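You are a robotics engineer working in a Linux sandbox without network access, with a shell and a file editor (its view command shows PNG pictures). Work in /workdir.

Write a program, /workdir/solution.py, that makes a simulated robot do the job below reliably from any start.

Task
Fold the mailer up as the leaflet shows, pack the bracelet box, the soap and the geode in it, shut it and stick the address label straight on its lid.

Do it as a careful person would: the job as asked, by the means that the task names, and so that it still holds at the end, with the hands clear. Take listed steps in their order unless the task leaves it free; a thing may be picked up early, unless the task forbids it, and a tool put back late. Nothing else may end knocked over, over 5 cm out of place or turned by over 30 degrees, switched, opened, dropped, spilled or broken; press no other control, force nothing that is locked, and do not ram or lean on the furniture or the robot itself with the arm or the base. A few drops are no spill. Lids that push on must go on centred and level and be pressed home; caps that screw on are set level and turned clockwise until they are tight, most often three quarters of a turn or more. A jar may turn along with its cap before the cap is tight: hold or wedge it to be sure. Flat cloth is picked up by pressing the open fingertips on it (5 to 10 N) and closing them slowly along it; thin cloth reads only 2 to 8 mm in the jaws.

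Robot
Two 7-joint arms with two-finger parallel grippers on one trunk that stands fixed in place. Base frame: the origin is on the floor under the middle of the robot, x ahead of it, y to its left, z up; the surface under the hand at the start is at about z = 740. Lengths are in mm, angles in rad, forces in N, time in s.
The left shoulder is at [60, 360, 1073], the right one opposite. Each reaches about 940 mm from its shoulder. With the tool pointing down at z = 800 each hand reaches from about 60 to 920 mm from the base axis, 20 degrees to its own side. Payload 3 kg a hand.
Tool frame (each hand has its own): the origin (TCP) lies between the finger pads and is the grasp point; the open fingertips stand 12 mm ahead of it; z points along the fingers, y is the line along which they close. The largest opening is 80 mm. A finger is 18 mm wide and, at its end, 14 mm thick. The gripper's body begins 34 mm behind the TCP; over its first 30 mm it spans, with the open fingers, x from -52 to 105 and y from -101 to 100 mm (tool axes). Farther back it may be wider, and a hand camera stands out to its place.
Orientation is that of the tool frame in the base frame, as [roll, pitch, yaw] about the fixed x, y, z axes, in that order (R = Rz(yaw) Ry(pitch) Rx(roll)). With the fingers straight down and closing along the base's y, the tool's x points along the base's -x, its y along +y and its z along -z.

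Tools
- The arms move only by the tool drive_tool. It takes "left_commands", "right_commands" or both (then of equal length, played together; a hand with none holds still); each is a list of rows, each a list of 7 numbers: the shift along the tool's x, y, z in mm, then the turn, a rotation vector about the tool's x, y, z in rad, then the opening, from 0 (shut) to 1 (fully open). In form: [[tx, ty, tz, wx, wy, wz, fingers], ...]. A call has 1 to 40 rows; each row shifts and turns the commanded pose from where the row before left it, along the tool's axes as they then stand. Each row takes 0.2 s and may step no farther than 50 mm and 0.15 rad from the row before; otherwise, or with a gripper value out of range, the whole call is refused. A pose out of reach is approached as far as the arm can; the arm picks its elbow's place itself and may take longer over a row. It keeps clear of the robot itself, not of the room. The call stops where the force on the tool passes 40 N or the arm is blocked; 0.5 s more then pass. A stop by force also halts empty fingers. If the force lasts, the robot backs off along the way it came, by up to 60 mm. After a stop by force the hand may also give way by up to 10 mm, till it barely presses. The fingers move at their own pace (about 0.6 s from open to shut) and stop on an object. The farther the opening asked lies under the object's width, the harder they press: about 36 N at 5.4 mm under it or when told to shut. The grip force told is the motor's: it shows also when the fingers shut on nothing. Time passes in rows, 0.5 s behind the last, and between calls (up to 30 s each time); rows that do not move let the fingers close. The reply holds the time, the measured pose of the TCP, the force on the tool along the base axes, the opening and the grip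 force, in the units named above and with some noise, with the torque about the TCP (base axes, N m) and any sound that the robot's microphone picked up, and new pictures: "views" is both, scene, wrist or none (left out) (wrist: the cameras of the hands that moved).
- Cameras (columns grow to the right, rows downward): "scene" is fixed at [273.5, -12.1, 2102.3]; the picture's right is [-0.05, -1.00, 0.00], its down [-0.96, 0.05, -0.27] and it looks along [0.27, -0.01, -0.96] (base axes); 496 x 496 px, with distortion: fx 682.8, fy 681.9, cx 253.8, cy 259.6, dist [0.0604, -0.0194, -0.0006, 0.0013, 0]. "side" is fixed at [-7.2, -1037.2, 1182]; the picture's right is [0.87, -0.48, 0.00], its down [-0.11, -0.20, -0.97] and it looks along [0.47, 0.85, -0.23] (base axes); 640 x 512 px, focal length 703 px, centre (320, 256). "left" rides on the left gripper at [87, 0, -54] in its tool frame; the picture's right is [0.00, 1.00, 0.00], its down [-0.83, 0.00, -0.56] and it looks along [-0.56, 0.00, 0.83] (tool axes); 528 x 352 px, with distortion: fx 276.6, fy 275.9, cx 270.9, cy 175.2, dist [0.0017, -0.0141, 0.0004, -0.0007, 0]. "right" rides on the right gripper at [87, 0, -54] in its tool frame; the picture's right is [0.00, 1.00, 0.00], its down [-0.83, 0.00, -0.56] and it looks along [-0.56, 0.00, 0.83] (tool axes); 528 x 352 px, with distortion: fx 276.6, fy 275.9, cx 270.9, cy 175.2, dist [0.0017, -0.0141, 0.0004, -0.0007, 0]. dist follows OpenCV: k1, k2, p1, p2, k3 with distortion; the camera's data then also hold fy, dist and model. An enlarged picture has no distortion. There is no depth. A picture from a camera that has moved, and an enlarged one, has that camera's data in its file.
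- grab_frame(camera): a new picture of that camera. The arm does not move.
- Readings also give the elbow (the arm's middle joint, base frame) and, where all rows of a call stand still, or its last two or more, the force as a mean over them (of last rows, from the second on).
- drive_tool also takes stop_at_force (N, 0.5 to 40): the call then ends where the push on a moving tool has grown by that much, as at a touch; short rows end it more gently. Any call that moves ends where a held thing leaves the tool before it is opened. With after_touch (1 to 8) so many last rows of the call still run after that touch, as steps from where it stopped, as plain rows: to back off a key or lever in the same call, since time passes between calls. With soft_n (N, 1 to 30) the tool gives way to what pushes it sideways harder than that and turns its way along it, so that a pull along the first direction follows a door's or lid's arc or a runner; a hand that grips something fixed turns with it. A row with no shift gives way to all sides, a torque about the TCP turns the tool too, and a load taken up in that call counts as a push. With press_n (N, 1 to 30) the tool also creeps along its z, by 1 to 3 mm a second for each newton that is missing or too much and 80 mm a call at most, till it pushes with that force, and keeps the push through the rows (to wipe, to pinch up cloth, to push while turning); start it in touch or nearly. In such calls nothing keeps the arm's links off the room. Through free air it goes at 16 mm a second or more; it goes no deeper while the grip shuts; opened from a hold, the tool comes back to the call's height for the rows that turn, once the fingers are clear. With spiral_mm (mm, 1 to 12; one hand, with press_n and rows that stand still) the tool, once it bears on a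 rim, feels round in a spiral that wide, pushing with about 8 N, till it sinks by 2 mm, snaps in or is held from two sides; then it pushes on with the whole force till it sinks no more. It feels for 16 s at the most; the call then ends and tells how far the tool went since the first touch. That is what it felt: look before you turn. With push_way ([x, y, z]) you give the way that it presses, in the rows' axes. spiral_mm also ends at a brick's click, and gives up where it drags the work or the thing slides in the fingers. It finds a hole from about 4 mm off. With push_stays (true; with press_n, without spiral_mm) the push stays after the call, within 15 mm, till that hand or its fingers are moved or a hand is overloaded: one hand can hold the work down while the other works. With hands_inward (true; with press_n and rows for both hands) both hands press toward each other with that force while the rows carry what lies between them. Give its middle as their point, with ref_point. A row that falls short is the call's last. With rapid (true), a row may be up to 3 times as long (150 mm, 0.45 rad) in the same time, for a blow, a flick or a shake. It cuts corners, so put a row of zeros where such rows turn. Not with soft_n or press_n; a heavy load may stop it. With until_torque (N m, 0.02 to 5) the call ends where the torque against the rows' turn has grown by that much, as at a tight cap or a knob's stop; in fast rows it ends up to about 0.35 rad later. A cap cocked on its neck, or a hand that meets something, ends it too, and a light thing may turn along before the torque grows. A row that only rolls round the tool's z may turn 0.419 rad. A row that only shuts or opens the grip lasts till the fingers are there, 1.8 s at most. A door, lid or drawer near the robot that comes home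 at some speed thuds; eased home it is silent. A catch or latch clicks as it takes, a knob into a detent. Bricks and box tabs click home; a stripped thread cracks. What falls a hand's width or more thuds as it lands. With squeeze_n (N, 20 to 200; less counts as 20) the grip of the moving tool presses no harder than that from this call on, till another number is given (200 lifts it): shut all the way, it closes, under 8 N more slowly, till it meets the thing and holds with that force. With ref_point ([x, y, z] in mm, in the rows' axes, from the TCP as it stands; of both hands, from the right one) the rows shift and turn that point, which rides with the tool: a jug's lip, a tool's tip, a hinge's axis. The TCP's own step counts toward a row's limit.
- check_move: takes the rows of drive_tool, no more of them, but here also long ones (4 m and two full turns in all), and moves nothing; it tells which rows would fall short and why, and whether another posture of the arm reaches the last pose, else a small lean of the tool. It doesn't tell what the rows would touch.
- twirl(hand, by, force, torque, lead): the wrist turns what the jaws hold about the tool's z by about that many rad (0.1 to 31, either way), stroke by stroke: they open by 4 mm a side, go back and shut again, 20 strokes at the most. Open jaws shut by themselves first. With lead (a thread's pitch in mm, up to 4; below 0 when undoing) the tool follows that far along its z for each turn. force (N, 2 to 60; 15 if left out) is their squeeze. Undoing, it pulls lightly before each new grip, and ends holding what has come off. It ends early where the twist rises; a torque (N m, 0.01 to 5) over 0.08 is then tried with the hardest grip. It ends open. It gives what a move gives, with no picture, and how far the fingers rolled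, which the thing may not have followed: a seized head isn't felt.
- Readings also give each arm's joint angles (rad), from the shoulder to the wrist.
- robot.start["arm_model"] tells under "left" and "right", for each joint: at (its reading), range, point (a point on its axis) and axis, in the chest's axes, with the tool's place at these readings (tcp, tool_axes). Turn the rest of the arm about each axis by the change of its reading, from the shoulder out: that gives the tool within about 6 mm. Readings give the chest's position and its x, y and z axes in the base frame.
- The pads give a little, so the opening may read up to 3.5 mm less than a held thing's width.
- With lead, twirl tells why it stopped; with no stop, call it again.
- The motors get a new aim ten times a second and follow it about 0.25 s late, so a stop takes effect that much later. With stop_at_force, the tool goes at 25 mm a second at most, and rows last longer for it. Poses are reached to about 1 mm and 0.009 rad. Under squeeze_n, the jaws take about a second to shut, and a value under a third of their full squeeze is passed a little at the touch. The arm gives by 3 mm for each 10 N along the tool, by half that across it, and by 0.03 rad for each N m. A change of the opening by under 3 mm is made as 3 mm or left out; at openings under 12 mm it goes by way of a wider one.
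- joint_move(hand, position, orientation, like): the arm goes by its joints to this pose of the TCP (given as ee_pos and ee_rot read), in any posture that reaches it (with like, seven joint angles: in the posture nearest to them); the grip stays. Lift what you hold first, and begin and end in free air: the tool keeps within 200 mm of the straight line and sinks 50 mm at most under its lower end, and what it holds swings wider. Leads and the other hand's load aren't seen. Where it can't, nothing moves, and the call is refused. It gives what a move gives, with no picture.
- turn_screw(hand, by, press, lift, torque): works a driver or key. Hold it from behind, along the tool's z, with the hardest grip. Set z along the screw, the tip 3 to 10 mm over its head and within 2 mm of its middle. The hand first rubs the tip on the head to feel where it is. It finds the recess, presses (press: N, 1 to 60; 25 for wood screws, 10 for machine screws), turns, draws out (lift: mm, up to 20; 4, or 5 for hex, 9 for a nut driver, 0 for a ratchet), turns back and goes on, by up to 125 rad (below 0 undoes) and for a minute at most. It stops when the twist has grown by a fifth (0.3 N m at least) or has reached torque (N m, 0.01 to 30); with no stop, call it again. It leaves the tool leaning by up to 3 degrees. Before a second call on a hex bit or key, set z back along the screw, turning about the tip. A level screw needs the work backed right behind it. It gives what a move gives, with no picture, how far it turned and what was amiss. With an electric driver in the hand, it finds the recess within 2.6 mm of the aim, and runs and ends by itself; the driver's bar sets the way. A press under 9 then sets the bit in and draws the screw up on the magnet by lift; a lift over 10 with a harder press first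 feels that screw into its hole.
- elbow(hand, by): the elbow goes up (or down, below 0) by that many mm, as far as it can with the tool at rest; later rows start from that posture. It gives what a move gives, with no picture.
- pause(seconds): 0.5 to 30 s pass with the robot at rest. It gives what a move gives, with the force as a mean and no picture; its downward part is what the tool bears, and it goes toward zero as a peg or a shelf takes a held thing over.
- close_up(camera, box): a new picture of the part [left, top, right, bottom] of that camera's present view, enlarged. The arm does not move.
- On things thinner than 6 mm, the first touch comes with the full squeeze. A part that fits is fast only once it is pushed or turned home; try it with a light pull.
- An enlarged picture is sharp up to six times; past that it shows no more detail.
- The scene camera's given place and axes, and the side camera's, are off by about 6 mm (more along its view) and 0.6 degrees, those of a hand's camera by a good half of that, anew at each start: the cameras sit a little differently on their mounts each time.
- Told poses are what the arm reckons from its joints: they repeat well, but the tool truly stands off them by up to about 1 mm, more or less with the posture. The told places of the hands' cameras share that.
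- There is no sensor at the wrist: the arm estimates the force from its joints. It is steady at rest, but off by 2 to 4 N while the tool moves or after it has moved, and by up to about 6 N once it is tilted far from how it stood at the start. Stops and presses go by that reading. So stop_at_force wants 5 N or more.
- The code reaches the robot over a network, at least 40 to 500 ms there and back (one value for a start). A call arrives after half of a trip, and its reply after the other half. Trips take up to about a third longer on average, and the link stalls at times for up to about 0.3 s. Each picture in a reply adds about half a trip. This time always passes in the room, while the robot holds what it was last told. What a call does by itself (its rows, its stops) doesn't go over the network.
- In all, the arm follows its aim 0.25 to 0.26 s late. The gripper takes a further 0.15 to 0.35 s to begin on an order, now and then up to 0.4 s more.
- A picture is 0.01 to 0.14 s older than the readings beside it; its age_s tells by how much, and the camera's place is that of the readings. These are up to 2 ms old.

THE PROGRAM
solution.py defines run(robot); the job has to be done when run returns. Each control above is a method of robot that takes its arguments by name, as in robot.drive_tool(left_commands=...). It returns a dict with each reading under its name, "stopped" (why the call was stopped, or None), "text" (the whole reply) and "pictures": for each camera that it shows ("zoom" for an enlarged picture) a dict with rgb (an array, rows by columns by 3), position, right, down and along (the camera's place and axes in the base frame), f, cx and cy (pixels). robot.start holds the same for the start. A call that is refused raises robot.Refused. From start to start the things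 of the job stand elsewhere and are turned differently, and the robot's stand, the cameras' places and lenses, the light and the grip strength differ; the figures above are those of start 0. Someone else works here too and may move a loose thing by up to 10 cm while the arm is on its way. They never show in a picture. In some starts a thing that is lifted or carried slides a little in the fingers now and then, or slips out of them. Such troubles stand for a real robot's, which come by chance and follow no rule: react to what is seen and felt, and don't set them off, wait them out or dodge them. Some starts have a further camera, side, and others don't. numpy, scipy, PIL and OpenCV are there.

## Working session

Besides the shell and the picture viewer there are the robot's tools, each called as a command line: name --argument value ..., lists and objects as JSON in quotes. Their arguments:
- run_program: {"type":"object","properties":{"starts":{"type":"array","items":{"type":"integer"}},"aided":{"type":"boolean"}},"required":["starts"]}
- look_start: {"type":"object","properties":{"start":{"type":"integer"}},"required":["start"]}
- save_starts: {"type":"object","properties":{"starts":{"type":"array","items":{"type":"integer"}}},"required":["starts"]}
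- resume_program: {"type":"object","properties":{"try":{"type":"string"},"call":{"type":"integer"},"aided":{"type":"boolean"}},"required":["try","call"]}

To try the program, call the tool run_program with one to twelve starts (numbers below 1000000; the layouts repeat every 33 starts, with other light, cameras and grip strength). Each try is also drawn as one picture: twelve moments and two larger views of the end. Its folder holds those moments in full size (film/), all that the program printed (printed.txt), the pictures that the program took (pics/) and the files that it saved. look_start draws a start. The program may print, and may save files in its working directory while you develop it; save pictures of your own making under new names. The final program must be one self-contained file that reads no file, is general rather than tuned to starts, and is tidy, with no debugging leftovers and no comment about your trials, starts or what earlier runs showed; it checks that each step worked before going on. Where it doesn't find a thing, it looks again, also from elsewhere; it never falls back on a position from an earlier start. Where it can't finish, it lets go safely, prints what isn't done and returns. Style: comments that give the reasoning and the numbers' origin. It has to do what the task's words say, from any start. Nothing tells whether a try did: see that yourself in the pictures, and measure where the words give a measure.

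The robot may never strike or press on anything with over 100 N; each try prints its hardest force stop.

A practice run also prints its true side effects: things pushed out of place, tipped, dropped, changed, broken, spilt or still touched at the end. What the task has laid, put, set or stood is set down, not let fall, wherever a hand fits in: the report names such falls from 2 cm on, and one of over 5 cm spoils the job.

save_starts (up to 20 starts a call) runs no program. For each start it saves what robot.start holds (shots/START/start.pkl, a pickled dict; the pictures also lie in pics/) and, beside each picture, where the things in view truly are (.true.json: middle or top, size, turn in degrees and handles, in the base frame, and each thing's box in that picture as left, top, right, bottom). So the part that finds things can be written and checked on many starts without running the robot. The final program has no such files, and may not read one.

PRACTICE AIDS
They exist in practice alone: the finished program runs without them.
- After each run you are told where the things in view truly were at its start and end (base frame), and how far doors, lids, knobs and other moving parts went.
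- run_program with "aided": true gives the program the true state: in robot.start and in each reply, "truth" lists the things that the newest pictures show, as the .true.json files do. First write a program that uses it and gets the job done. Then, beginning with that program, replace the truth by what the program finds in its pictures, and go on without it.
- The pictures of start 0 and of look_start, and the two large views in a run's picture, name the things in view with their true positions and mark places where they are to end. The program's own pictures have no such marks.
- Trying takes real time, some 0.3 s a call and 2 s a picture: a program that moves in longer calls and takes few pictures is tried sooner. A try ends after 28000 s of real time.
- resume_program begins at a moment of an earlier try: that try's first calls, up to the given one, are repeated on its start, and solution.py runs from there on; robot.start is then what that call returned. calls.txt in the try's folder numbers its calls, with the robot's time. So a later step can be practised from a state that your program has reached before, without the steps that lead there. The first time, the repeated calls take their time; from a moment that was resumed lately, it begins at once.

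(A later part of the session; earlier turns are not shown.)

```bash
cd /workdir; ls dev runs | head -120
```

```text
dev:
e1.py
e10.py
e11.py
e12.py
e13.py
e14.py
e2.py
e3.py
e4.py
e5.py
e6.py
e7.py
e8.py
e9.py
geo.py
lay.py
lib0.py
mont.py
u.py

runs:
002_start0
003_start0
004_start0
005_start0
006_start0
007_start0
008_start0
009_start0
010_start0
011_start0
012_start7
013_start7
014_start7
015_start7
016_start7
018_start3
019_start3
020_start3
021_start17
022_start17
023_start17
024_start17
025_start17
026_start17
027_start17
028_start17
029_start17
030_start17
031_start17
032_start17
033_start17
034_start17
035_start17
036_start17
037_start17
038_start17
039_start17
040_start17
041_start17
042_start17
043_start17
```

```bash
cd /workdir; cat dev/lib0.py
```

```text
import numpy as np, time, os, sys
from scipy.spatial.transform import Rotation as Rot
np.set_printoptions(precision=1, suppress=True, linewidth=200)
def T(p, R):
    M=np.eye(4); M[:3,:3]=R; M[:3,3]=p; return M
def Rz(a): return Rot.from_euler('z',a,degrees=True).as_matrix()
def Ry(a): return Rot.from_euler('y',a,degrees=True).as_matrix()
def Rx(a): return Rot.from_euler('x',a,degrees=True).as_matrix()
DOWN=np.diag([-1.,1,-1])
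class Bot:
    def __init__(s, robot):
        s.r=robot; s.last=robot.start
        s.open={h:robot.start[h+'_opening']/80 for h in ('left','right')}
        s.truth={}
        s.cmd={h:s.pose(h) for h in ('left','right')}
        s.note(robot.start)
    def note(s,r):
        s.last={**s.last,**r}
        for t in r.get('truth') or []: s.truth[t['name']]=t
        return r
    def pose(s,h):
        return T(s.last[h+'_ee_pos'], Rot.from_euler('xyz',s.last[h+'_ee_rot']).as_matrix())
    def rows(s,A,B,n,o):
        out=[]; rv=Rot.from_matrix(A[:3,:3].T@B[:3,:3]).as_rotvec()/n
        d=(B[:3,3]-A[:3,3])/n; R=A[:3,:3]
        for i in range(n):
            out.append([*map(float,R.T@d),*map(float,rv),float(np.clip(o,0,1))]); R=R@Rot.from_rotvec(rv).as_matrix()
        return out
    def go(s,left=None,right=None,step=40,rstep=0.12,lo=None,ro=None,**kw):
        paths={h:(p if isinstance(p,list) else [p]) for h,p in (('left',left),('right',right)) if p is not None}
        if lo is not None: s.open['left']=lo/80
        if ro is not None: s.open['right']=ro/80
        cur={h:s.cmd[h] for h in paths}; rows={h:[] for h in paths}
        for i in range(max(len(p) for p in paths.values())):
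            n=1; nxt={h:p[min(i,len(p)-1)] for h,p in paths.items()}
            for h in paths:
                n=max(n,int(np.ceil(np.linalg.norm(nxt[h][:3,3]-cur[h][:3,3])/step)),int(np.ceil(Rot.from_matrix(cur[h][:3,:3].T@nxt[h][:3,:3]).magnitude()/rstep)))
            for h in paths: rows[h]+=s.rows(cur[h],nxt[h],n,s.open[h])
            cur=nxt
        N=len(next(iter(rows.values())))
        for k in range(0,N,40):
            r=s.note(s.r.drive_tool(**{h+'_commands':rows[h][k:k+40] for h in rows},**kw))
            if r['stopped']: print('STOP',r['stopped'][:70]); break
        extra=[l for l in r['text'].split('\n') if not l.startswith(('stops so far','time','left_','right_','chest','left joints','right joints'))]
        if extra and not r['stopped']: print('TXT',' / '.join(extra)[:300])
        for h in paths: s.cmd[h]=s.pose(h) if r['stopped'] or 'press_n' in kw else cur[h]
        return r
    def pic(s,c): return s.note(s.r.grab_frame(camera=c))['pictures'][c]
    def zoom(s,c,box): return s.note(s.r.close_up(camera=c,box=[float(b) for b in box]))['pictures']['zoom']
    def say(s,tag=''):
        r=s.last
        print(tag,'t',r['time'],*[f"| {h[0]} {np.array(r[h+'_ee_pos'])} F {np.array(r[h+'_force'])} o {r[h+'_opening']}" for h in ('left','right')])
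    def angles(s):
        print('   ', ', '.join(f"{t['name'][7:]} {t['now']:.0f}" for t in s.last.get('truth') or [] if 'now' in t), [ (t['centre'],t['yaw'],t.get('tilt')) for t in s.last.get('truth') or [] if t['name']=='mailer'])
def project(pic,P):
    d=np.asarray(P,float)-pic['position']; z=d@np.array(pic['along']); x=d@np.array(pic['right'])/z; y=d@np.array(pic['down'])/z
    k=pic.get('dist')
    if k is not None:
        r2=x*x+y*y; g=1+k[0]*r2+k[1]*r2*r2+k[4]*r2**3
        x,y=x*g+2*k[2]*x*y+k[3]*(r2+2*x*x), y*g+k[2]*(r2+2*y*y)+2*k[3]*x*y
    return np.stack([pic['f']*x+pic['cx'],pic.get('fy',pic['f'])*y+pic['cy']],-1)
def zoom_at(b,cam,P,half):
    pic=b.r.start['pictures'][cam] if cam in b.r.start.get('pictures',{}) else b.pic(cam)
    c=project(pic,P)
    return b.zoom(cam,[c[0]-half,c[1]-half,c[0]+half,c[1]+half])
def ori(z,x):
    z=np.array(z,float); z/=np.linalg.norm(z); x=np.array(x,float); x-=z*(x@z); x/=np.linalg.norm(x)
    return np.c_[x,np.cross(z,x),z]
def tip(p,R,off=(0,0,12)):
    return T(np.array(p,float)-R@np.array(off,float),R)
sind=lambda a:np.sin(np.radians(a)); cosd=lambda a:np.cos(np.radians(a))
M0=T([581,-15,740],Rz(-92.15))
def snap(b,P,half=70,cam='side'):
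    zoom_at(b,cam,P,half); b.angles()
def ang(b,*names):
    d={t['name'][7:]:t['now'] for t in b.last.get('truth') or [] if 'now' in t}
    m=[(t['centre'],t['yaw'],t.get('tilt')) for t in b.last.get('truth') or [] if t['name']=='mailer']
    return ' '.join(f"{n}={d.get(n)}" for n in names)+f' {m}'
def st(b,h,M,off=(0,0,12)):
    return f"{h[0]} {(np.linalg.inv(M)@b.pose(h)@[*off,1])[:3]} F {M[:3,:3].T@b.last[h+'_force']}"
def truthM(b):
    t=b.truth['mailer']; return T([*t['centre'][:2],740],Rz(t['yaw']))
SH={'outer wall':'o','wall top':'t','inner wall':'i','front wall':'F','back wall':'B','front ear':'fe','back ear':'be','lid wing':'w','lid':'L','left ':'l','right ':'r'}
def look(b,P=None,half=130,cam='scene'):
    zoom_at(b,cam,P if P is not None else b.truth['mailer']['centre'],half)
    d=[]
    for t in b.last.get('truth') or []:
        if 'now' in t:
            n=t['name'][7:]
            for k,v in SH.items(): n=n.replace(k,v)
            if abs(t['now'])>0.4: d.append(f"{n}={t['now']:.0f}")
    m=[(t['centre'],t['yaw'],t.get('tilt')) for t in b.last.get('truth') or [] if t['name']=='mailer']
    return ' '.join(sorted(d))+f' {m}'
def O(cam,lean_to=0,lean=0):
    """hand pointing down, camera towards azimuth cam, its top leant towards azimuth lean_to"""
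    return Rot.from_rotvec(np.radians(lean)*np.array([-sind(lean_to),cosd(lean_to),0])).as_matrix()@Rz(cam-180)@DOWN
def low(p,R,o=0):
    """pose whose lowest fingertip edge (x side) is at height p[2], tip centre over p[:2]"""
    return tip([p[0],p[1],p[2]+max(0,7*abs(R[2,0])+0*R[2,2]-1)+(o/2+14)*abs(R[2,1])],R)
def lead(p,R,d,o=80):
    """pose with the outer bottom edge of the finger that faces direction d at p"""
    return tip(p,R,(0,np.sign(R[:,1]@np.array(d,float))*(o/2+14),12))
def chain(L,K,g,F):
    a=np.zeros(len(L))
    for _ in range(300):
        c=np.cumsum(a); m=np.cumsum((np.array(L)*np.sin(c+np.radians(g)))[::-1])[::-1]*F
        a+=0.3*(m/np.array(K)-a)
    c=np.cumsum(a); return np.degrees(a),L@np.cos(c),L@np.sin(c)
def via(b,h,P,z=900):
    """waypoints: up, across, down"""
    A=b.cmd[h].copy(); B=P.copy(); A[2,3]=max(A[2,3],z); B[2,3]=max(B[2,3],z); return [A,B,P]
def up(P,d): Q=P.copy(); Q[2,3]+=d; return Q
def azim(R): return np.degrees(np.arctan2(R[1,0],R[0,0]))
def arc(h,s,L,a,d=0,pre=0):
    """(coordinate,z) of the point on a flap's outer face d short of its edge; hinge at h, flap towards s"""
    if a<90: return h+s*(L*cosd(a)+1.5*sind(a)-pre), max(0.6,1.5+L*sind(a)-1.5*cosd(a)-d)
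    return h+s*((L-d)*cosd(a)+1.5*sind(a)-pre), 1.5+(L-d)*sind(a)-1.5*cosd(a)
itp=lambda a,*k: float(np.interp(a,k[0::2],k[1::2]))
def sync(b):
    for h in ('left','right'): b.cmd[h]=b.pose(h)
def hinges(b,cams=('scene',)):
    d={}; m=''
    for c in cams:
        for t in b.note(b.r.grab_frame(camera=c)).get('truth') or []:
            if 'now' in t:
                n=t['name'][7:]
                for k,v in SH.items(): n=n.replace(k,v)
                d[n.replace(' flap','')]=t['now']
            if t['name']=='mailer': m=f"[{t['centre'][0]:.0f},{t['centre'][1]:.0f},{t['centre'][2]:.0f} y{t['yaw']:.0f} t{t['tilt']}]"
    b.ang=d
    return ' '.join(f'{n}={v:.0f}' for n,v in sorted(d.items()) if abs(v)>1.4 or n in 'BL')+' '+m
def land(b,dz=(20,12,7),**P):
    b.go(**{h:[up(p,d) for d in dz] for h,p in P.items()},step=25); b.go(**P,step=1.5)
def shift_good(b,c,az,to,h='left'):
    P=tip([c[0],c[1],744],O(az)); Q=tip([to[0],to[1],744.5],O(az))
    b.go(**{h:up(P,100)},lo=80); land(b,**{h:P}); b.go(**{h:P},lo=0,squeeze_n=20); print('grip',b.last[h+'_opening'],b.last[h+'_grip_force'])
    b.go(**{h:[up(P,60),up(Q,60)]}); land(b,**{h:Q}); b.go(**{h:Q},lo=80); b.go(**{h:up(Q,100)})
def earpose(s,t,a,R,z=33,r=33,gap=0):
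    h=np.array([s*90,t*(54+.14*z)]); d=np.array([s*cosd(a),-t*sind(a)]); n=np.array([s*sind(a),t*cosd(a)])
    sup=9*abs(n@R[:2,0])+14*abs(n@R[:2,1])
    return tip([*(h+r*d+(1.5+sup+gap)*n),z],R)
HAND={1:'right',-1:'left'}
def earp(s,t,a,extra=0):
    if t>0: cam,lt,lean,z,g=[itp(a,0,k[0],45,k[1],90,k[2],135,k[3]) for k in ((-45,-60,-75,-90),(-25,-30,-50,-70),(40,38,25,25),(34,34,30,22),(21,16,16,15))]
    else: cam,lt,lean,z,g=-90,0,12,itp(a,0,33,135,30),itp(a,0,15,45,17,90,16,135,15)
    if s<0: cam,lt=180-cam,180-lt
    d=np.array([s*cosd(a),-t*sind(a)]); n=np.array([s*sind(a),t*cosd(a)])
    return tip([*(np.array([s*90,t*(54+z*.14)])+38*d+(g+extra)*n),z],O(cam,lt,lean))
def mv(P,d): Q=P.copy(); Q[:3,3]+=d; return Q
def _cloud(o):
    B=[([0,0,-50],(21,97,15)),([0,0,-85],(27,101,20)),([92,0,-67],(17,13,17)),([-40,0,-73],(12,15,19)),([0,0,-180],(47,47,65)),([0,o/2+7,2],(9,7,10)),([0,-o/2-7,2],(9,7,10))]
    return np.vstack([np.stack(np.meshgrid(*[np.linspace(-a,a,int(a/8)+2) for a in h]),-1).reshape(-1,3)+c for c,h in B])
FEED=T([812,-305,777],Rz(-84))
def feed(P,o=0):
    p=_cloud(o)@P[:3,:3].T+P[:3,3]; q=np.abs((p-FEED[:3,3])@FEED[:3,:3])-[60,59,38]
    return (np.linalg.norm(np.maximum(q,0),axis=1)+np.minimum(q.max(1),0)).min()
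_go=Bot.go
def _go2(s,left=None,right=None,**kw):
    for p in (right if isinstance(right,list) else [right] if right is not None else []):
        if feed(p)<4 and not getattr(s,'nofeed',0): print('FEEDER',feed(p),p[:3,3]); raise Halt()
    r=_go(s,left,right,**kw)
    if r['stopped'] and 'stop_at_force' not in kw: s.say('halt'); print(hinges(s,('scene','left','right'))); raise Halt()
    return r
Bot.go=_go2
class Halt(Exception): pass
def run(robot):
    try: exp(robot)
    except Halt: pass
def mkrep(b,keys):
    def rep(t,h='right',M=None,c=None):
        b.ang={}; hinges(b,c or ('scene',h)); m=b.truth['mailer']
        print(t,st(b,h,M if M is not None else b.M),b.last[h+'_opening'],*[f'{k}={b.ang[k]:.0f}' for k in keys.split() if k in b.ang],'[%.0f %.0f %.0f %.0f]'%(*m['centre'],m['yaw']))
    return rep
def resync(b,d=25):
    b.go(left=up(b.cmd['left'],d),right=up(b.cmd['right'],d),step=10); sync(b)
def Pr(M,s,u,z,lean=0,op=80,v=0):
    return M@lead([s*u,v,z],O(-90,90-90*s,lean),[-s,0,0],op)
def sides_lift(b,M,rep):
    def both(ps,o,**kw): return b.go(right=[Pr(M,1,*p,op=o) for p in ps],left=[Pr(M,-1,*p,op=o) for p in ps],lo=o,ro=o,**kw)
    A=lambda a,pre,dz=0:(93+(120.2-pre)*cosd(a)+.9*sind(a),1.5+(120.2-pre)*sind(a)-.9*cosd(a)+dz)
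    both([A(0,-8,100),A(0,-8,20),A(0,-8,8)],80,step=25); both([A(0,-8)],80,step=1.5); both([A(0,3)],80,step=2)
    both([A(a,3) for a in (2,5,9,14,19)],80); rep('lift1'); b.r.pause(seconds=1)
    both([A(a,3) for a in (14,9)]+[A(6,-8),(222,8)],80,step=15); both([(222,.6)],80,step=1.5); rep('down'); both([(211,.6)],80,step=2)
    A=lambda a:(93+itp(a,2,118,15,116.5,40,117,90,118)*cosd(a)+1.5*sind(a),118*sind(a)-itp(a,2,3.5,40,4,70,9))
    both([A(a) for a in (4,7,11,15,20,25,30,36,42,48,54,61,68,75,82,89)],80); rep('lift2')
    both([(85,108,8),(75,105,15),(66,98,20),(60,88,20),(59,78,20)],80,step=10); rep('over'); both([(65,70,20)],80,step=5); rep('hold')
def side_finish(b,M,s,rep,v=-10):
    h=HAND[s]; o=h[0]+'o'
    for op,u,z,lean in ((62,64,68,22),(45,62,66,24),(30,58,63,24),(28,54,52,12)): b.go(**{h:Pr(M,s,u,z,lean,op,v),o:op},step=5)
    rep('narrow',h); b.go(**{h:[Pr(M,s,54,40,0,28,v),Pr(M,s,54,20,0,28,v)]},step=4); rep('down',h)
    Q=lambda u,z: M@tip([s*u,v,z],O(-90))
    b.go(**{h:Q(87,20),o:17},step=2); b.go(**{h:Q(89.5,20),o:0},step=2,squeeze_n=40); rep('squeezed',h)
def side_press(b,M,s,rep,v=-10):
    h=HAND[s]; o=h[0]+'o'; Q=lambda u,z: M@tip([s*u,v,z],O(-90))
    b.go(**{h:Q(89.5,20),o:30}); b.go(**{h:Q(89.5,80)}); rep('let go',h)
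    Q=lambda z: M@tip([s*88,0,z],O(-90,-90,8))
    b.go(**{h:Q(76),o:0}); b.go(**{h:Q(66)},step=3); b.go(**{h:Q(50)},step=1.5); rep('pressed',h)
    b.go(**{h:[Q(66),Q(110)]})
def sides(b,M,rep):
    b.go(left=[Pr(M,-1,*p) for p in ((62,90,20),(80,112,15),(130,115,10),(200,120,0))],step=15); rep('L off')
    Fp=lambda v,z: M@lead([-50,v,z],O(180),[0,1,0],80)
    b.go(left=[Fp(-85,140),Fp(-85,40)],step=25); b.go(left=Fp(-55,40),step=8); b.go(left=[Fp(-75,40),Fp(-85,140)],step=15); rep('tapped')
    Wp=lambda a,u=-55,r=185: M@tip([u,54+r*cosd(a),r*sind(a)],O(180,180,55))
    b.go(left=[M@tip([-200,0,190],O(180,180,55)),Wp(40,-160),Wp(40)],lo=0)
    b.go(left=[Wp(a) for a in (48,56,64,72,79,85)],step=12); rep('B',c=('scene','left','right'))
    side_finish(b,M,1,rep)
    b.go(left=[Wp(70),Wp(70,-160),M@tip([-230,0,150],O(-90))],lo=80,step=25)
    side_press(b,M,1,rep)
    M=b.M=truthM(b); G=lambda z: M@tip([62,-57,z],O(0))
    b.go(right=G(110),ro=44,left=Pr(M,-1,170,90)); b.go(right=G(36),step=25); b.go(right=G(36),ro=0,squeeze_n=60); rep('held','left')
    b.go(left=[Pr(M,-1,*p) for p in ((150,85,5),(130,93,10),(110,98,15),(90,99,20),(72,95,20),(60,86,20),(59,78,20),(62,70,20))],step=12); rep('over','left')
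    side_finish(b,M,-1,rep); side_press(b,M,-1,rep)
    b.go(right=G(36),ro=40); b.go(right=G(130))
    b.go(right=M@tip([230,-30,150],O(-90)),left=M@tip([-230,-30,150],O(-90))); rep('done')
```

```bash
cd /workdir; cat dev/geo.py; cat dev/e5.py dev/e6.py dev/e7.py dev/e8.py dev/e9.py dev/e14.py
```

```text
import numpy as np, cv2, pickle
from scipy.spatial import cKDTree
exec(open('/workdir/dev/u.py').read())
# panel: parent, hinge point, outward direction, outline (flat coordinates)
def panels():
    P={'base':(None,None,None,[(-93,-54),(93,-54),(93,54),(-93,54)]),
       'F':('base',(0,-54),(0,-1),[(-90.5,-54),(90.5,-54),(90.5,-111.5),(-90.5,-111.5)]),
       'B':('base',(0,54),(0,1),[(-90.5,54),(90.5,54),(90.5,111.5),(-90.5,111.5)]),
       'L':('B',(0,111.5),(0,1),[(-82.5,111.5),(82.5,111.5),(82.5,215.5),(-82.5,215.5)]),
       'tuck':('L',(0,215.5),(0,1),[(-77,215.5),(77,215.5),(77,245),(75.5,253),(71,260),(63,265.2),(53,266.8),(-53,266.8),(-63,265.2),(-71,260),(-75.5,253),(-77,245)])}
    for n,s in (('r',1),('l',-1)):
        m=lambda q:[(s*u,v) for u,v in q]
        ear=[(90,56.8),(135.2,56.8),(139.2,61),(139.2,93.5),(114.3,107.7),(90,109.3)]
        P[n+'be']=('B',(s*90,0),(s,0),m(ear)); P[n+'fe']=('F',(s*90,0),(s,0),m([(u,-v) for u,v in ear]))
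        P[n+'w']=('L',(s*81.3,0),(s,0),m([(81.3,114),(89.7,115.2),(97.7,118.8),(105.4,124.5),(114.5,134),(123.5,146.5),(130.4,158.5),(130.4,191.5),(81.3,209.2)]))
        P[n+'o']=('base',(s*93,0),(s,0),m([(93,-55.3),(151,-55.3),(151,55.3),(93,55.3)]))
        P[n+'t']=(n+'o',(s*151,0),(s,0),m([(151,-51.2),(158,-51),(158,51),(151,51.2)]))
        P[n+'i']=(n+'t',(s*158,0),(s,0),m([(158,-51),(213.2,-47.9),(213.2,47.9),(158,51)]))
    return P
PAN=panels()
def frames(A):
    F={}
    for n,(par,h,d,_) in PAN.items():
        if par is None: F[n]=np.eye(4); continue
        R=Rot.from_rotvec(np.cross([*d,0],[0,0,1])*np.radians(A.get(n,0))).as_matrix(); p=np.array([*h,1.5])
        F[n]=F[par]@T(p-R@p,R)
    return F
def ap(M,p): return np.asarray(p,float)@M[:3,:3].T+M[:3,3]
def _fill(q,st=3):
    q=np.array(q,np.float32); g=np.stack(np.meshgrid(np.arange(q[:,0].min(),q[:,0].max(),st*2),np.arange(q[:,1].min(),q[:,1].max(),st*2)),-1).reshape(-1,2)
    g=[p for p in g if cv2.pointPolygonTest(q,tuple(map(float,p)),False)>0]
    for a,b in zip(q,np.roll(q,-1,0)): g+=list(np.linspace(a,b,int(np.linalg.norm(b-a)/st)+2))
    return np.c_[np.array(g),np.full(len(g),1.5)]
PTS={n:_fill(p[3]) for n,p in PAN.items()}
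def hand_boxes(o):
    B={'body':(T([0,0,-50],np.eye(3)),(21,97,15)),'body2':(T([0,0,-85],np.eye(3)),(27,101,20)),
       'cam':(T([92,0,-67],Ry(-34)),(13,13,13)),'stalk':(T([55,0,-90],Ry(-30)),(35,5,5)),'box':(T([-40,0,-73],np.eye(3)),(12,15,19)),
       'lump':(T([3,-55,-135],np.eye(3)),(32,30,18))}
    for s in (1,-1):
        B['tip%+d'%s]=(T([0,s*(o/2+7),2],np.eye(3)),(9,7,10)); B['knuckle%+d'%s]=(T([0,s*(o/2+17),-24],np.eye(3)),(10,8,10))
    return B
LUMP=-1
def sdbox(M,h,p):
    q=np.abs((p-M[:3,3])@M[:3,:3])-h
def sdcap(a,b,r,p):
    d=b-a; t=np.clip((p-a)@d/(d@d),0,1); return np.linalg.norm(p-a-t[:,None]*d,axis=1)-r
def hand_sd(H,o,p):
    D={n:sdbox(H@M,np.array(h),p) for n,(M,h) in hand_boxes(o).items()}
    D['flange']=sdcap(ap(H,[0,0,-150]),ap(H,[0,0,-170]),43,p); D['wrist']=sdcap(ap(H,[0,0,-205]),ap(H,[0,0,-240]),47,p)
    return D
def hand_pts(H,o):
    out={}
    for n,(M,h) in hand_boxes(o).items():
        g=np.stack(np.meshgrid(*[np.linspace(-a,a,max(2,int(a/4)+1)) for a in h]),-1).reshape(-1,3); out[n]=ap(H@M,g)
    a=np.linspace(0,6.28,20)
    out['flange']=ap(H,[(r*np.cos(t),r*np.sin(t),z) for t in a for r,z in ((43,-115),(43,-140),(43,-170),(47,-200),(47,-240),(40,-285))])
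    return out
def clear(H,o,A,skip=(),lim=8,table=True):
    """near pairs between a hand (mailer frame) and the blank / table"""
    F=frames(A); out=[]
    for n in PAN:
        for k,d in hand_sd(H,o,ap(F[n],PTS[n])).items():
            if d.min()-1.5<lim and not any(s in (n,k,k[:3]+':'+n) for s in skip): out.append((round(float(d.min()-1.5)),k,n))
    if table:
        for k,p in hand_pts(H,o).items():
            if p[:,2].min()<lim and not k.startswith('tip'): out.append((round(float(p[:,2].min())),k,'table'))
    return sorted(out)
def hh(H1,o1,H2,o2):
    return min((round(float(d.min())),k,n) for n,p in hand_pts(H2,o2).items() for k,d in hand_sd(H1,o1,p).items())
AM=pickle.load(open('/workdir/shots/0/start.pkl','rb'))['arm_model']
def fk(h,q):
    m=AM[h]; M=T([0,0,1073.2],np.eye(3)); pts=[]; ax=[]
    for i in range(7):
        p=np.array(m['point'][i]); a=np.array(m['axis'][i]); pts.append(ap(M,p)); ax.append(M[:3,:3]@a)
        R=Rot.from_rotvec(a*(q[i]-m['at'][i])).as_matrix(); M=M@T(p-R@p,R)
    return M@T(m['tcp'],np.array(m['tool_axes']).T),np.array(pts),np.array(ax)
def ik(h,H,q=None,n=150):
    m=AM[h]; q=np.array(m['at'] if q is None else q); lo,hi=np.array(m['range']).T
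    for i in range(n):
        M,p,a=fk(h,q); e=np.r_[(H[:3,3]-M[:3,3])/300,Rot.from_matrix(H[:3,:3]@M[:3,:3].T).as_rotvec()]
        if np.linalg.norm(e)<1e-3 and i>5: break
        J=np.r_[np.cross(a,M[:3,3]-p).T/300,a.T]; Ji=J.T@np.linalg.inv(J@J.T+1e-3*np.eye(6))
        c=(q-(lo+hi)/2)/((hi-lo)/2); dq=Ji@e-(np.eye(7)-Ji@J)@(c**5)*0.3
        q=np.clip(q+dq*min(1,.25/np.abs(dq).max()),lo,hi)
    return q,np.linalg.norm(e)*300
def draw(A,hands,views=((0,2),(1,2),(0,1)),s=1.0,size=(520,380),c=(0,40,110)):
    F=frames(A); ims=[]
    for i,j in views:
        im=np.full((size[1],size[0],3),255,np.uint8)
        px=lambda p:np.c_[(p[:,i]-c[i])*s+size[0]/2,size[1]/2-(p[:,j]-c[j])*s].astype(np.int32)
        if j==2: y=int(size[1]/2+c[2]*s); cv2.line(im,(0,y),(size[0],y),(150,100,50),1)
        for n in PAN: cv2.polylines(im,[px(ap(F[n],np.c_[PAN[n][3],np.full(len(PAN[n][3]),1.5)]))],True,(0,140,140),2)
        for (H,o),col in zip(hands,((200,0,0),(0,0,200))):
            for p in hand_pts(H,o).values(): cv2.polylines(im,[cv2.convexHull(px(p))],True,col,1)
        ims.append(im)
    return np.hstack(ims)
def carry(b,M,M1,eR,eL,aR,aL,pre=2):
    """eR,eL: points on opposite edges; closed fingers' flat sides squeeze them"""
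    d=np.subtract(eL,eR)*1.; d/=np.linalg.norm(d)
    def P(M,z,out):
        return {h:M@tip([*(np.array(e)+s*d*(14+out)),z],O(a)) for h,e,a,s in (('right',eR,aR,-1),('left',eL,aL,1))}
    p=P(M,120,10); b.go(**{h:via(b,h,p[h],870) for h in p},lo=0,ro=0); b.go(**P(M,8,10),step=20); b.go(**P(M,1,10),step=3); b.go(**P(M,1,-pre),step=3); b.say('squeezed')
    a0,a1=azim(M),azim(M1); n=int(abs(a1-a0)/4)+3
    ps=[P(T(M[:3,3]+(M1[:3,3]-M[:3,3])*t,Rz(a0+(a1-a0)*t)),1,-pre) for t in np.linspace(0,1,n+1)[1:]]
    b.go(left=[p['left'] for p in ps],right=[p['right'] for p in ps]); b.say()
    b.go(**P(M1,1,6),step=4); b.go(**P(M1,80,6))
def run(robot):
    b=Bot(robot); M=truthM(b)
    def rep(t,h='right',cam='scene'): print(t,b.last['time'],st(b,h,M),look(b,cam=cam))
    M1=T([570,-60,740],Rz(-50))
    carry(b,M,M1,(139.2,78),(-139.2,78),-90,-90); M=M1; rep('caged'); M=truthM(b)
    M1=T([580,-95,740],Rz(0))
    carry(b,M,M1,(25,-111.5),(25,266.8),180,180); M=M1; rep('caged'); M=truthM(b)
    # a: L holds, R lifts the front wall
    H=lambda z: M@low([0,38,z],O(90,90,20),80)
    Rr=O(180); E=lambda a,pre: M@lead([25,-54-57.5*cosd(a)+pre*cosd(a),0.3+(57.5-pre*0.3)*sind(a)],Rr,[0,1,0])
    b.go(left=H(60),right=up(E(0,-8),60),lo=80,ro=80); b.go(left=H(7),right=up(E(0,-8),6),step=20); b.go(left=H(-3),right=E(0,-8),step=1.5); rep('hold','left')
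    b.go(right=E(0,5),step=2); rep('pre')
    for a in (10,30,50,70,85):
        b.go(right=[E(x,5) for x in np.linspace(a-(10 if a==10 else 15),a,4)[1:]]); rep(a)
def run(robot):
    b=Bot(robot); M=truthM(b); b.open=dict(left=0,right=0)
    def rep(t,cam='scene'): print(t,b.last['time'],st(b,'right',M),st(b,'left',M),look(b,cam=cam))
    R0=O(180)
    def E(h,s,L,a,pre,dz=0):
        return M@lead([25,h+s*((L-pre)*cosd(a)+.9*sind(a)),1.5+(L-pre)*sind(a)-.9*cosd(a)+dz],R0,[0,-s,0],0)
    F=lambda a,pre,dz=0:E(-54,-1,57.5,a,pre,dz); K=lambda a,pre,dz=0:E(54,1,212.8,a,pre,dz)
    def U(h,s,L,a,d,lean):
        R=O(90*s,90*s,lean); e=np.array([h+s*(L*cosd(a)+1.5*sind(a)),1.5+L*sind(a)-1.5*cosd(a)]); c=max(a,90-lean)
        return M@tip([0,*(e-d*np.array([s*cosd(c),sind(c)]))],R,(-8,0,12))
    H=lambda s,v,z,lean=20: M@tip([0,v,z],O(90*s,90*s,lean),(8,0,12))
    def feel(h,f):
        f0=np.array(b.last[h+'_force']); 
        for p in np.arange(-2,6,.75):
            b.go(**{h:f(0,p)}); d=abs((M[:3,:3].T@(b.last[h+'_force']-f0))[1]); print(f'{p}:{d:.1f}',end=' ')
            if d>5.5: return p
    b.go(left=[up(H(1,30,0),80),H(1,30,6)],right=[F(0,-8,60),F(0,-8,6)],lo=80,step=25); b.go(left=H(1,30,-8),right=F(0,-4),step=1.5); rep('hold')
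    p=feel('right',F)
    for A in ((3,7,12,18),(25,32,39,45)): b.go(right=[F(a,p) for a in A]); rep('F')
    robot.pause(seconds=2)
    b.go(right=[F(a,p) for a in (38,30)]+[F(28,-8),F(28,-8,60)],step=15); rep('free')
    S=U(-54,-1,70,17,8,26)
    b.go(right=[up(S,70),S],ro=80,step=25)
    for A in ((20,28,36,44,52,60),(68,76,84,92,100),(108,116,124,131,137,141)):
        b.go(right=[U(-54,-1,57.5,a,itp(a,20,8,140,12),itp(a,20,26,60,35)) for a in A]); rep(A[-1])
    robot.pause(seconds=5)
    b.go(right=[U(-54,-1,57.5,a,10,35) for a in (130,115,100,85,70)]); rep('back')
def run(robot):
    b=Bot(robot); M=T([580,-95,740],Rz(-2)); b.open=dict(left=1,right=1)
    def rep(t,c=('right','scene')): print(t,b.last['time'],st(b,'left',M),hinges(b,c))
    R0=O(180)
    def E(h,s,L,a,pre,dz=0):
        return M@lead([25,h+s*((L-pre)*cosd(a)+.9*sind(a)),1.5+(L-pre)*sind(a)-.9*cosd(a)+dz],R0,[0,-s,0],80)
    K=lambda a,pre,dz=0:E(215.5,1,51.3,a,pre,dz)
    H=lambda s,v,z,lean=20: M@tip([0,v,z],O(90*s,90*s,lean),(8,0,12))
    U=lambda v,z,lean: M@tip([0,v,z],O(90,90,lean),(-8,0,12))
    b.go(left=up(b.cmd['left'],90),right=up(b.cmd['right'],70)); sync(b)
    shift_good(b,(590,311),87,(700,430))
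    b.go(left=K(0,-8,90),right=H(-1,-22,110,22)); b.go(right=H(-1,145,110,22)); land(b,left=K(0,-6),right=H(-1,145,2,22)); b.go(right=H(-1,145,-8,22),step=2.5)
    b.go(left=K(0,2),step=1.5); rep('pre')
    for A in ((3,7,12,18),(24,30,36,42,48)): b.go(left=[K(a,2) for a in A]); rep('K')
    robot.pause(seconds=2)
    b.go(left=[K(a,2) for a in (42,36,30)]+[K(28,-10),K(28,-15,40)],step=15); rep('free')
    b.go(right=[H(-1,145,110,22),H(-1,-22,110,12)]); land(b,right=H(-1,-22,2,12)); b.go(right=H(-1,-22,-8,12),step=2.5)
    b.go(left=[U(285,70,26),U(274,20,24),U(272,10,24),U(260,10,24)],lo=80,step=25); rep('under')
    Q=lambda a,r: U(54+r*cosd(a),r*sind(a),itp(r*sind(a),11,26,45,45))
    for ps in ([(5,205),(8,202),(12,198)],[(18,194),(24,190),(30,186)],[(38,183),(46,180)],[(54,177),(62,174)],[(70,170),(78,165)],[(82,130),(82,100)],[(80,70),(78,48)]):
        b.go(left=[Q(*p) for p in ps],step=15); rep(ps[-1])
def run(robot):
    b=Bot(robot); M=T([580,-95,740],Rz(-2)); b.open=dict(left=1,right=1)
    def rep(t,c=('right','scene')): print(t,b.last['time'],st(b,'left',M),hinges(b,c))
    U=lambda v,z,lean: M@tip([0,v,z],O(90,90,lean),(-8,0,12))
    Q=lambda a,r,top=50: U(54+r*cosd(a),r*sind(a),min(top,itp(r*sind(a),11,24,45,43,58,50)))
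    H=lambda s,v,z,lean=20: M@tip([0,v,z],O(90*s,90*s,lean),(8,0,12))
    b.cmd['right']=H(-1,-22,-8,12); b.go(right=H(-1,-22,20,12),step=10); land(b,right=H(-1,-28,2,18)); b.go(right=H(-1,-28,-9,18),step=2.5); b.say()
    for ps in ([(5,205),(8,202),(12,198),(18,195),(24,192),(30,189),(38,186),(46,184),(54,183),(62,182),(70,182),(78,182),(86,182),(94,182)],
               [(a,182) for a in (80,65,50,38,30)],[(28,125)],[(a,125) for a in (36,44,52,60,68,76,82)],[(84,100,45),(84,72,45)],[(92,62,45),(100,54,45),(108,52,45)],[(116,51,45),(124,50,45)],[(131,49,42),(137,48,40),(142,47,38)]):
        b.go(left=[Q(*p) for p in ps],step=15); rep(ps[-1])
    robot.pause(seconds=5); b.say()
    b.go(left=[Q(a,50,42) for a in (130,115,100,85,70)]+[Q(50,70,42)],step=15); rep('back')
def exp(robot):
    b=Bot(robot); b.open=dict(left=1,right=0); M=T([587,-8,740],Rz(-90))
    def rep(t,h='right',c=('scene',)): print(t,b.last['time'],st(b,h,M),hinges(b,c))
    G=lambda M,z: M@tip([25,-57,z],O(180))
    M=T([590,-10,740],Rz(-90)); M1=T([585,55,740],Rz(-90)); b.go(right=G(M1,36),step=20); M=M1
    b.go(right=G(M,35),ro=30); b.go(right=G(M,110)); b.go(right=M@tip([200,0,130],O(-90)),ro=0); rep('free'); M=truthM(b)
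    for s in (1,-1):
        h,k=HAND[s],HAND[-s]
        Hd=lambda z: M@tip([-s*178,0,z],O(90+90*s))
        b.go(**{k:Hd(110),h:M@tip([s*200,0,130],O(-90))},**{k[0]+'o':60,h[0]+'o':0}); land(b,**{k:Hd(2)}); b.go(**{k:Hd(-3)},step=2); rep('hold',k)
        for t in (1,-1):
            E=lambda a,gap=0: M@earp(s,t,a,gap)
            S=E(0,16 if t>0 else 8); S2=mv(S,M[:3,0]*s*(25 if t>0 else 0))
            b.go(**{h:[up(S2,90),S2,S]},step=25); rep('at',h)
            for A in ((0,15,30,45),(60,75,90),(105,120,130,140)):
                b.go(**{h:[E(a) for a in A]}); rep(A[-1],h,('scene',h))
            robot.pause(seconds=5)
            b.go(**{h:[E(a) for a in (125,110,95,80,65)]+[mv(E(65),M[:3,0]*s*40+[0,0,60])]},step=20); rep('rest',h,('scene',h))
        b.go(**{k:Hd(110)})
    b.go(left=M@tip([-260,0,130],O(-90)),right=M@tip([260,0,130],O(-90))); rep('end'); zoom_at(b,'scene',M[:3,3],70)
def exp(robot):
    b=Bot(robot); b.open=dict(left=0,right=0); M=b.M=T([594,57,740],Rz(-88)); rep=mkrep(b,'F B L ro rt ri lo lt li')
    sides_lift(b,M,rep); M=b.M=truthM(b); sides(b,M,rep)
    zoom_at(b,'scene',M[:3,3],60)
```

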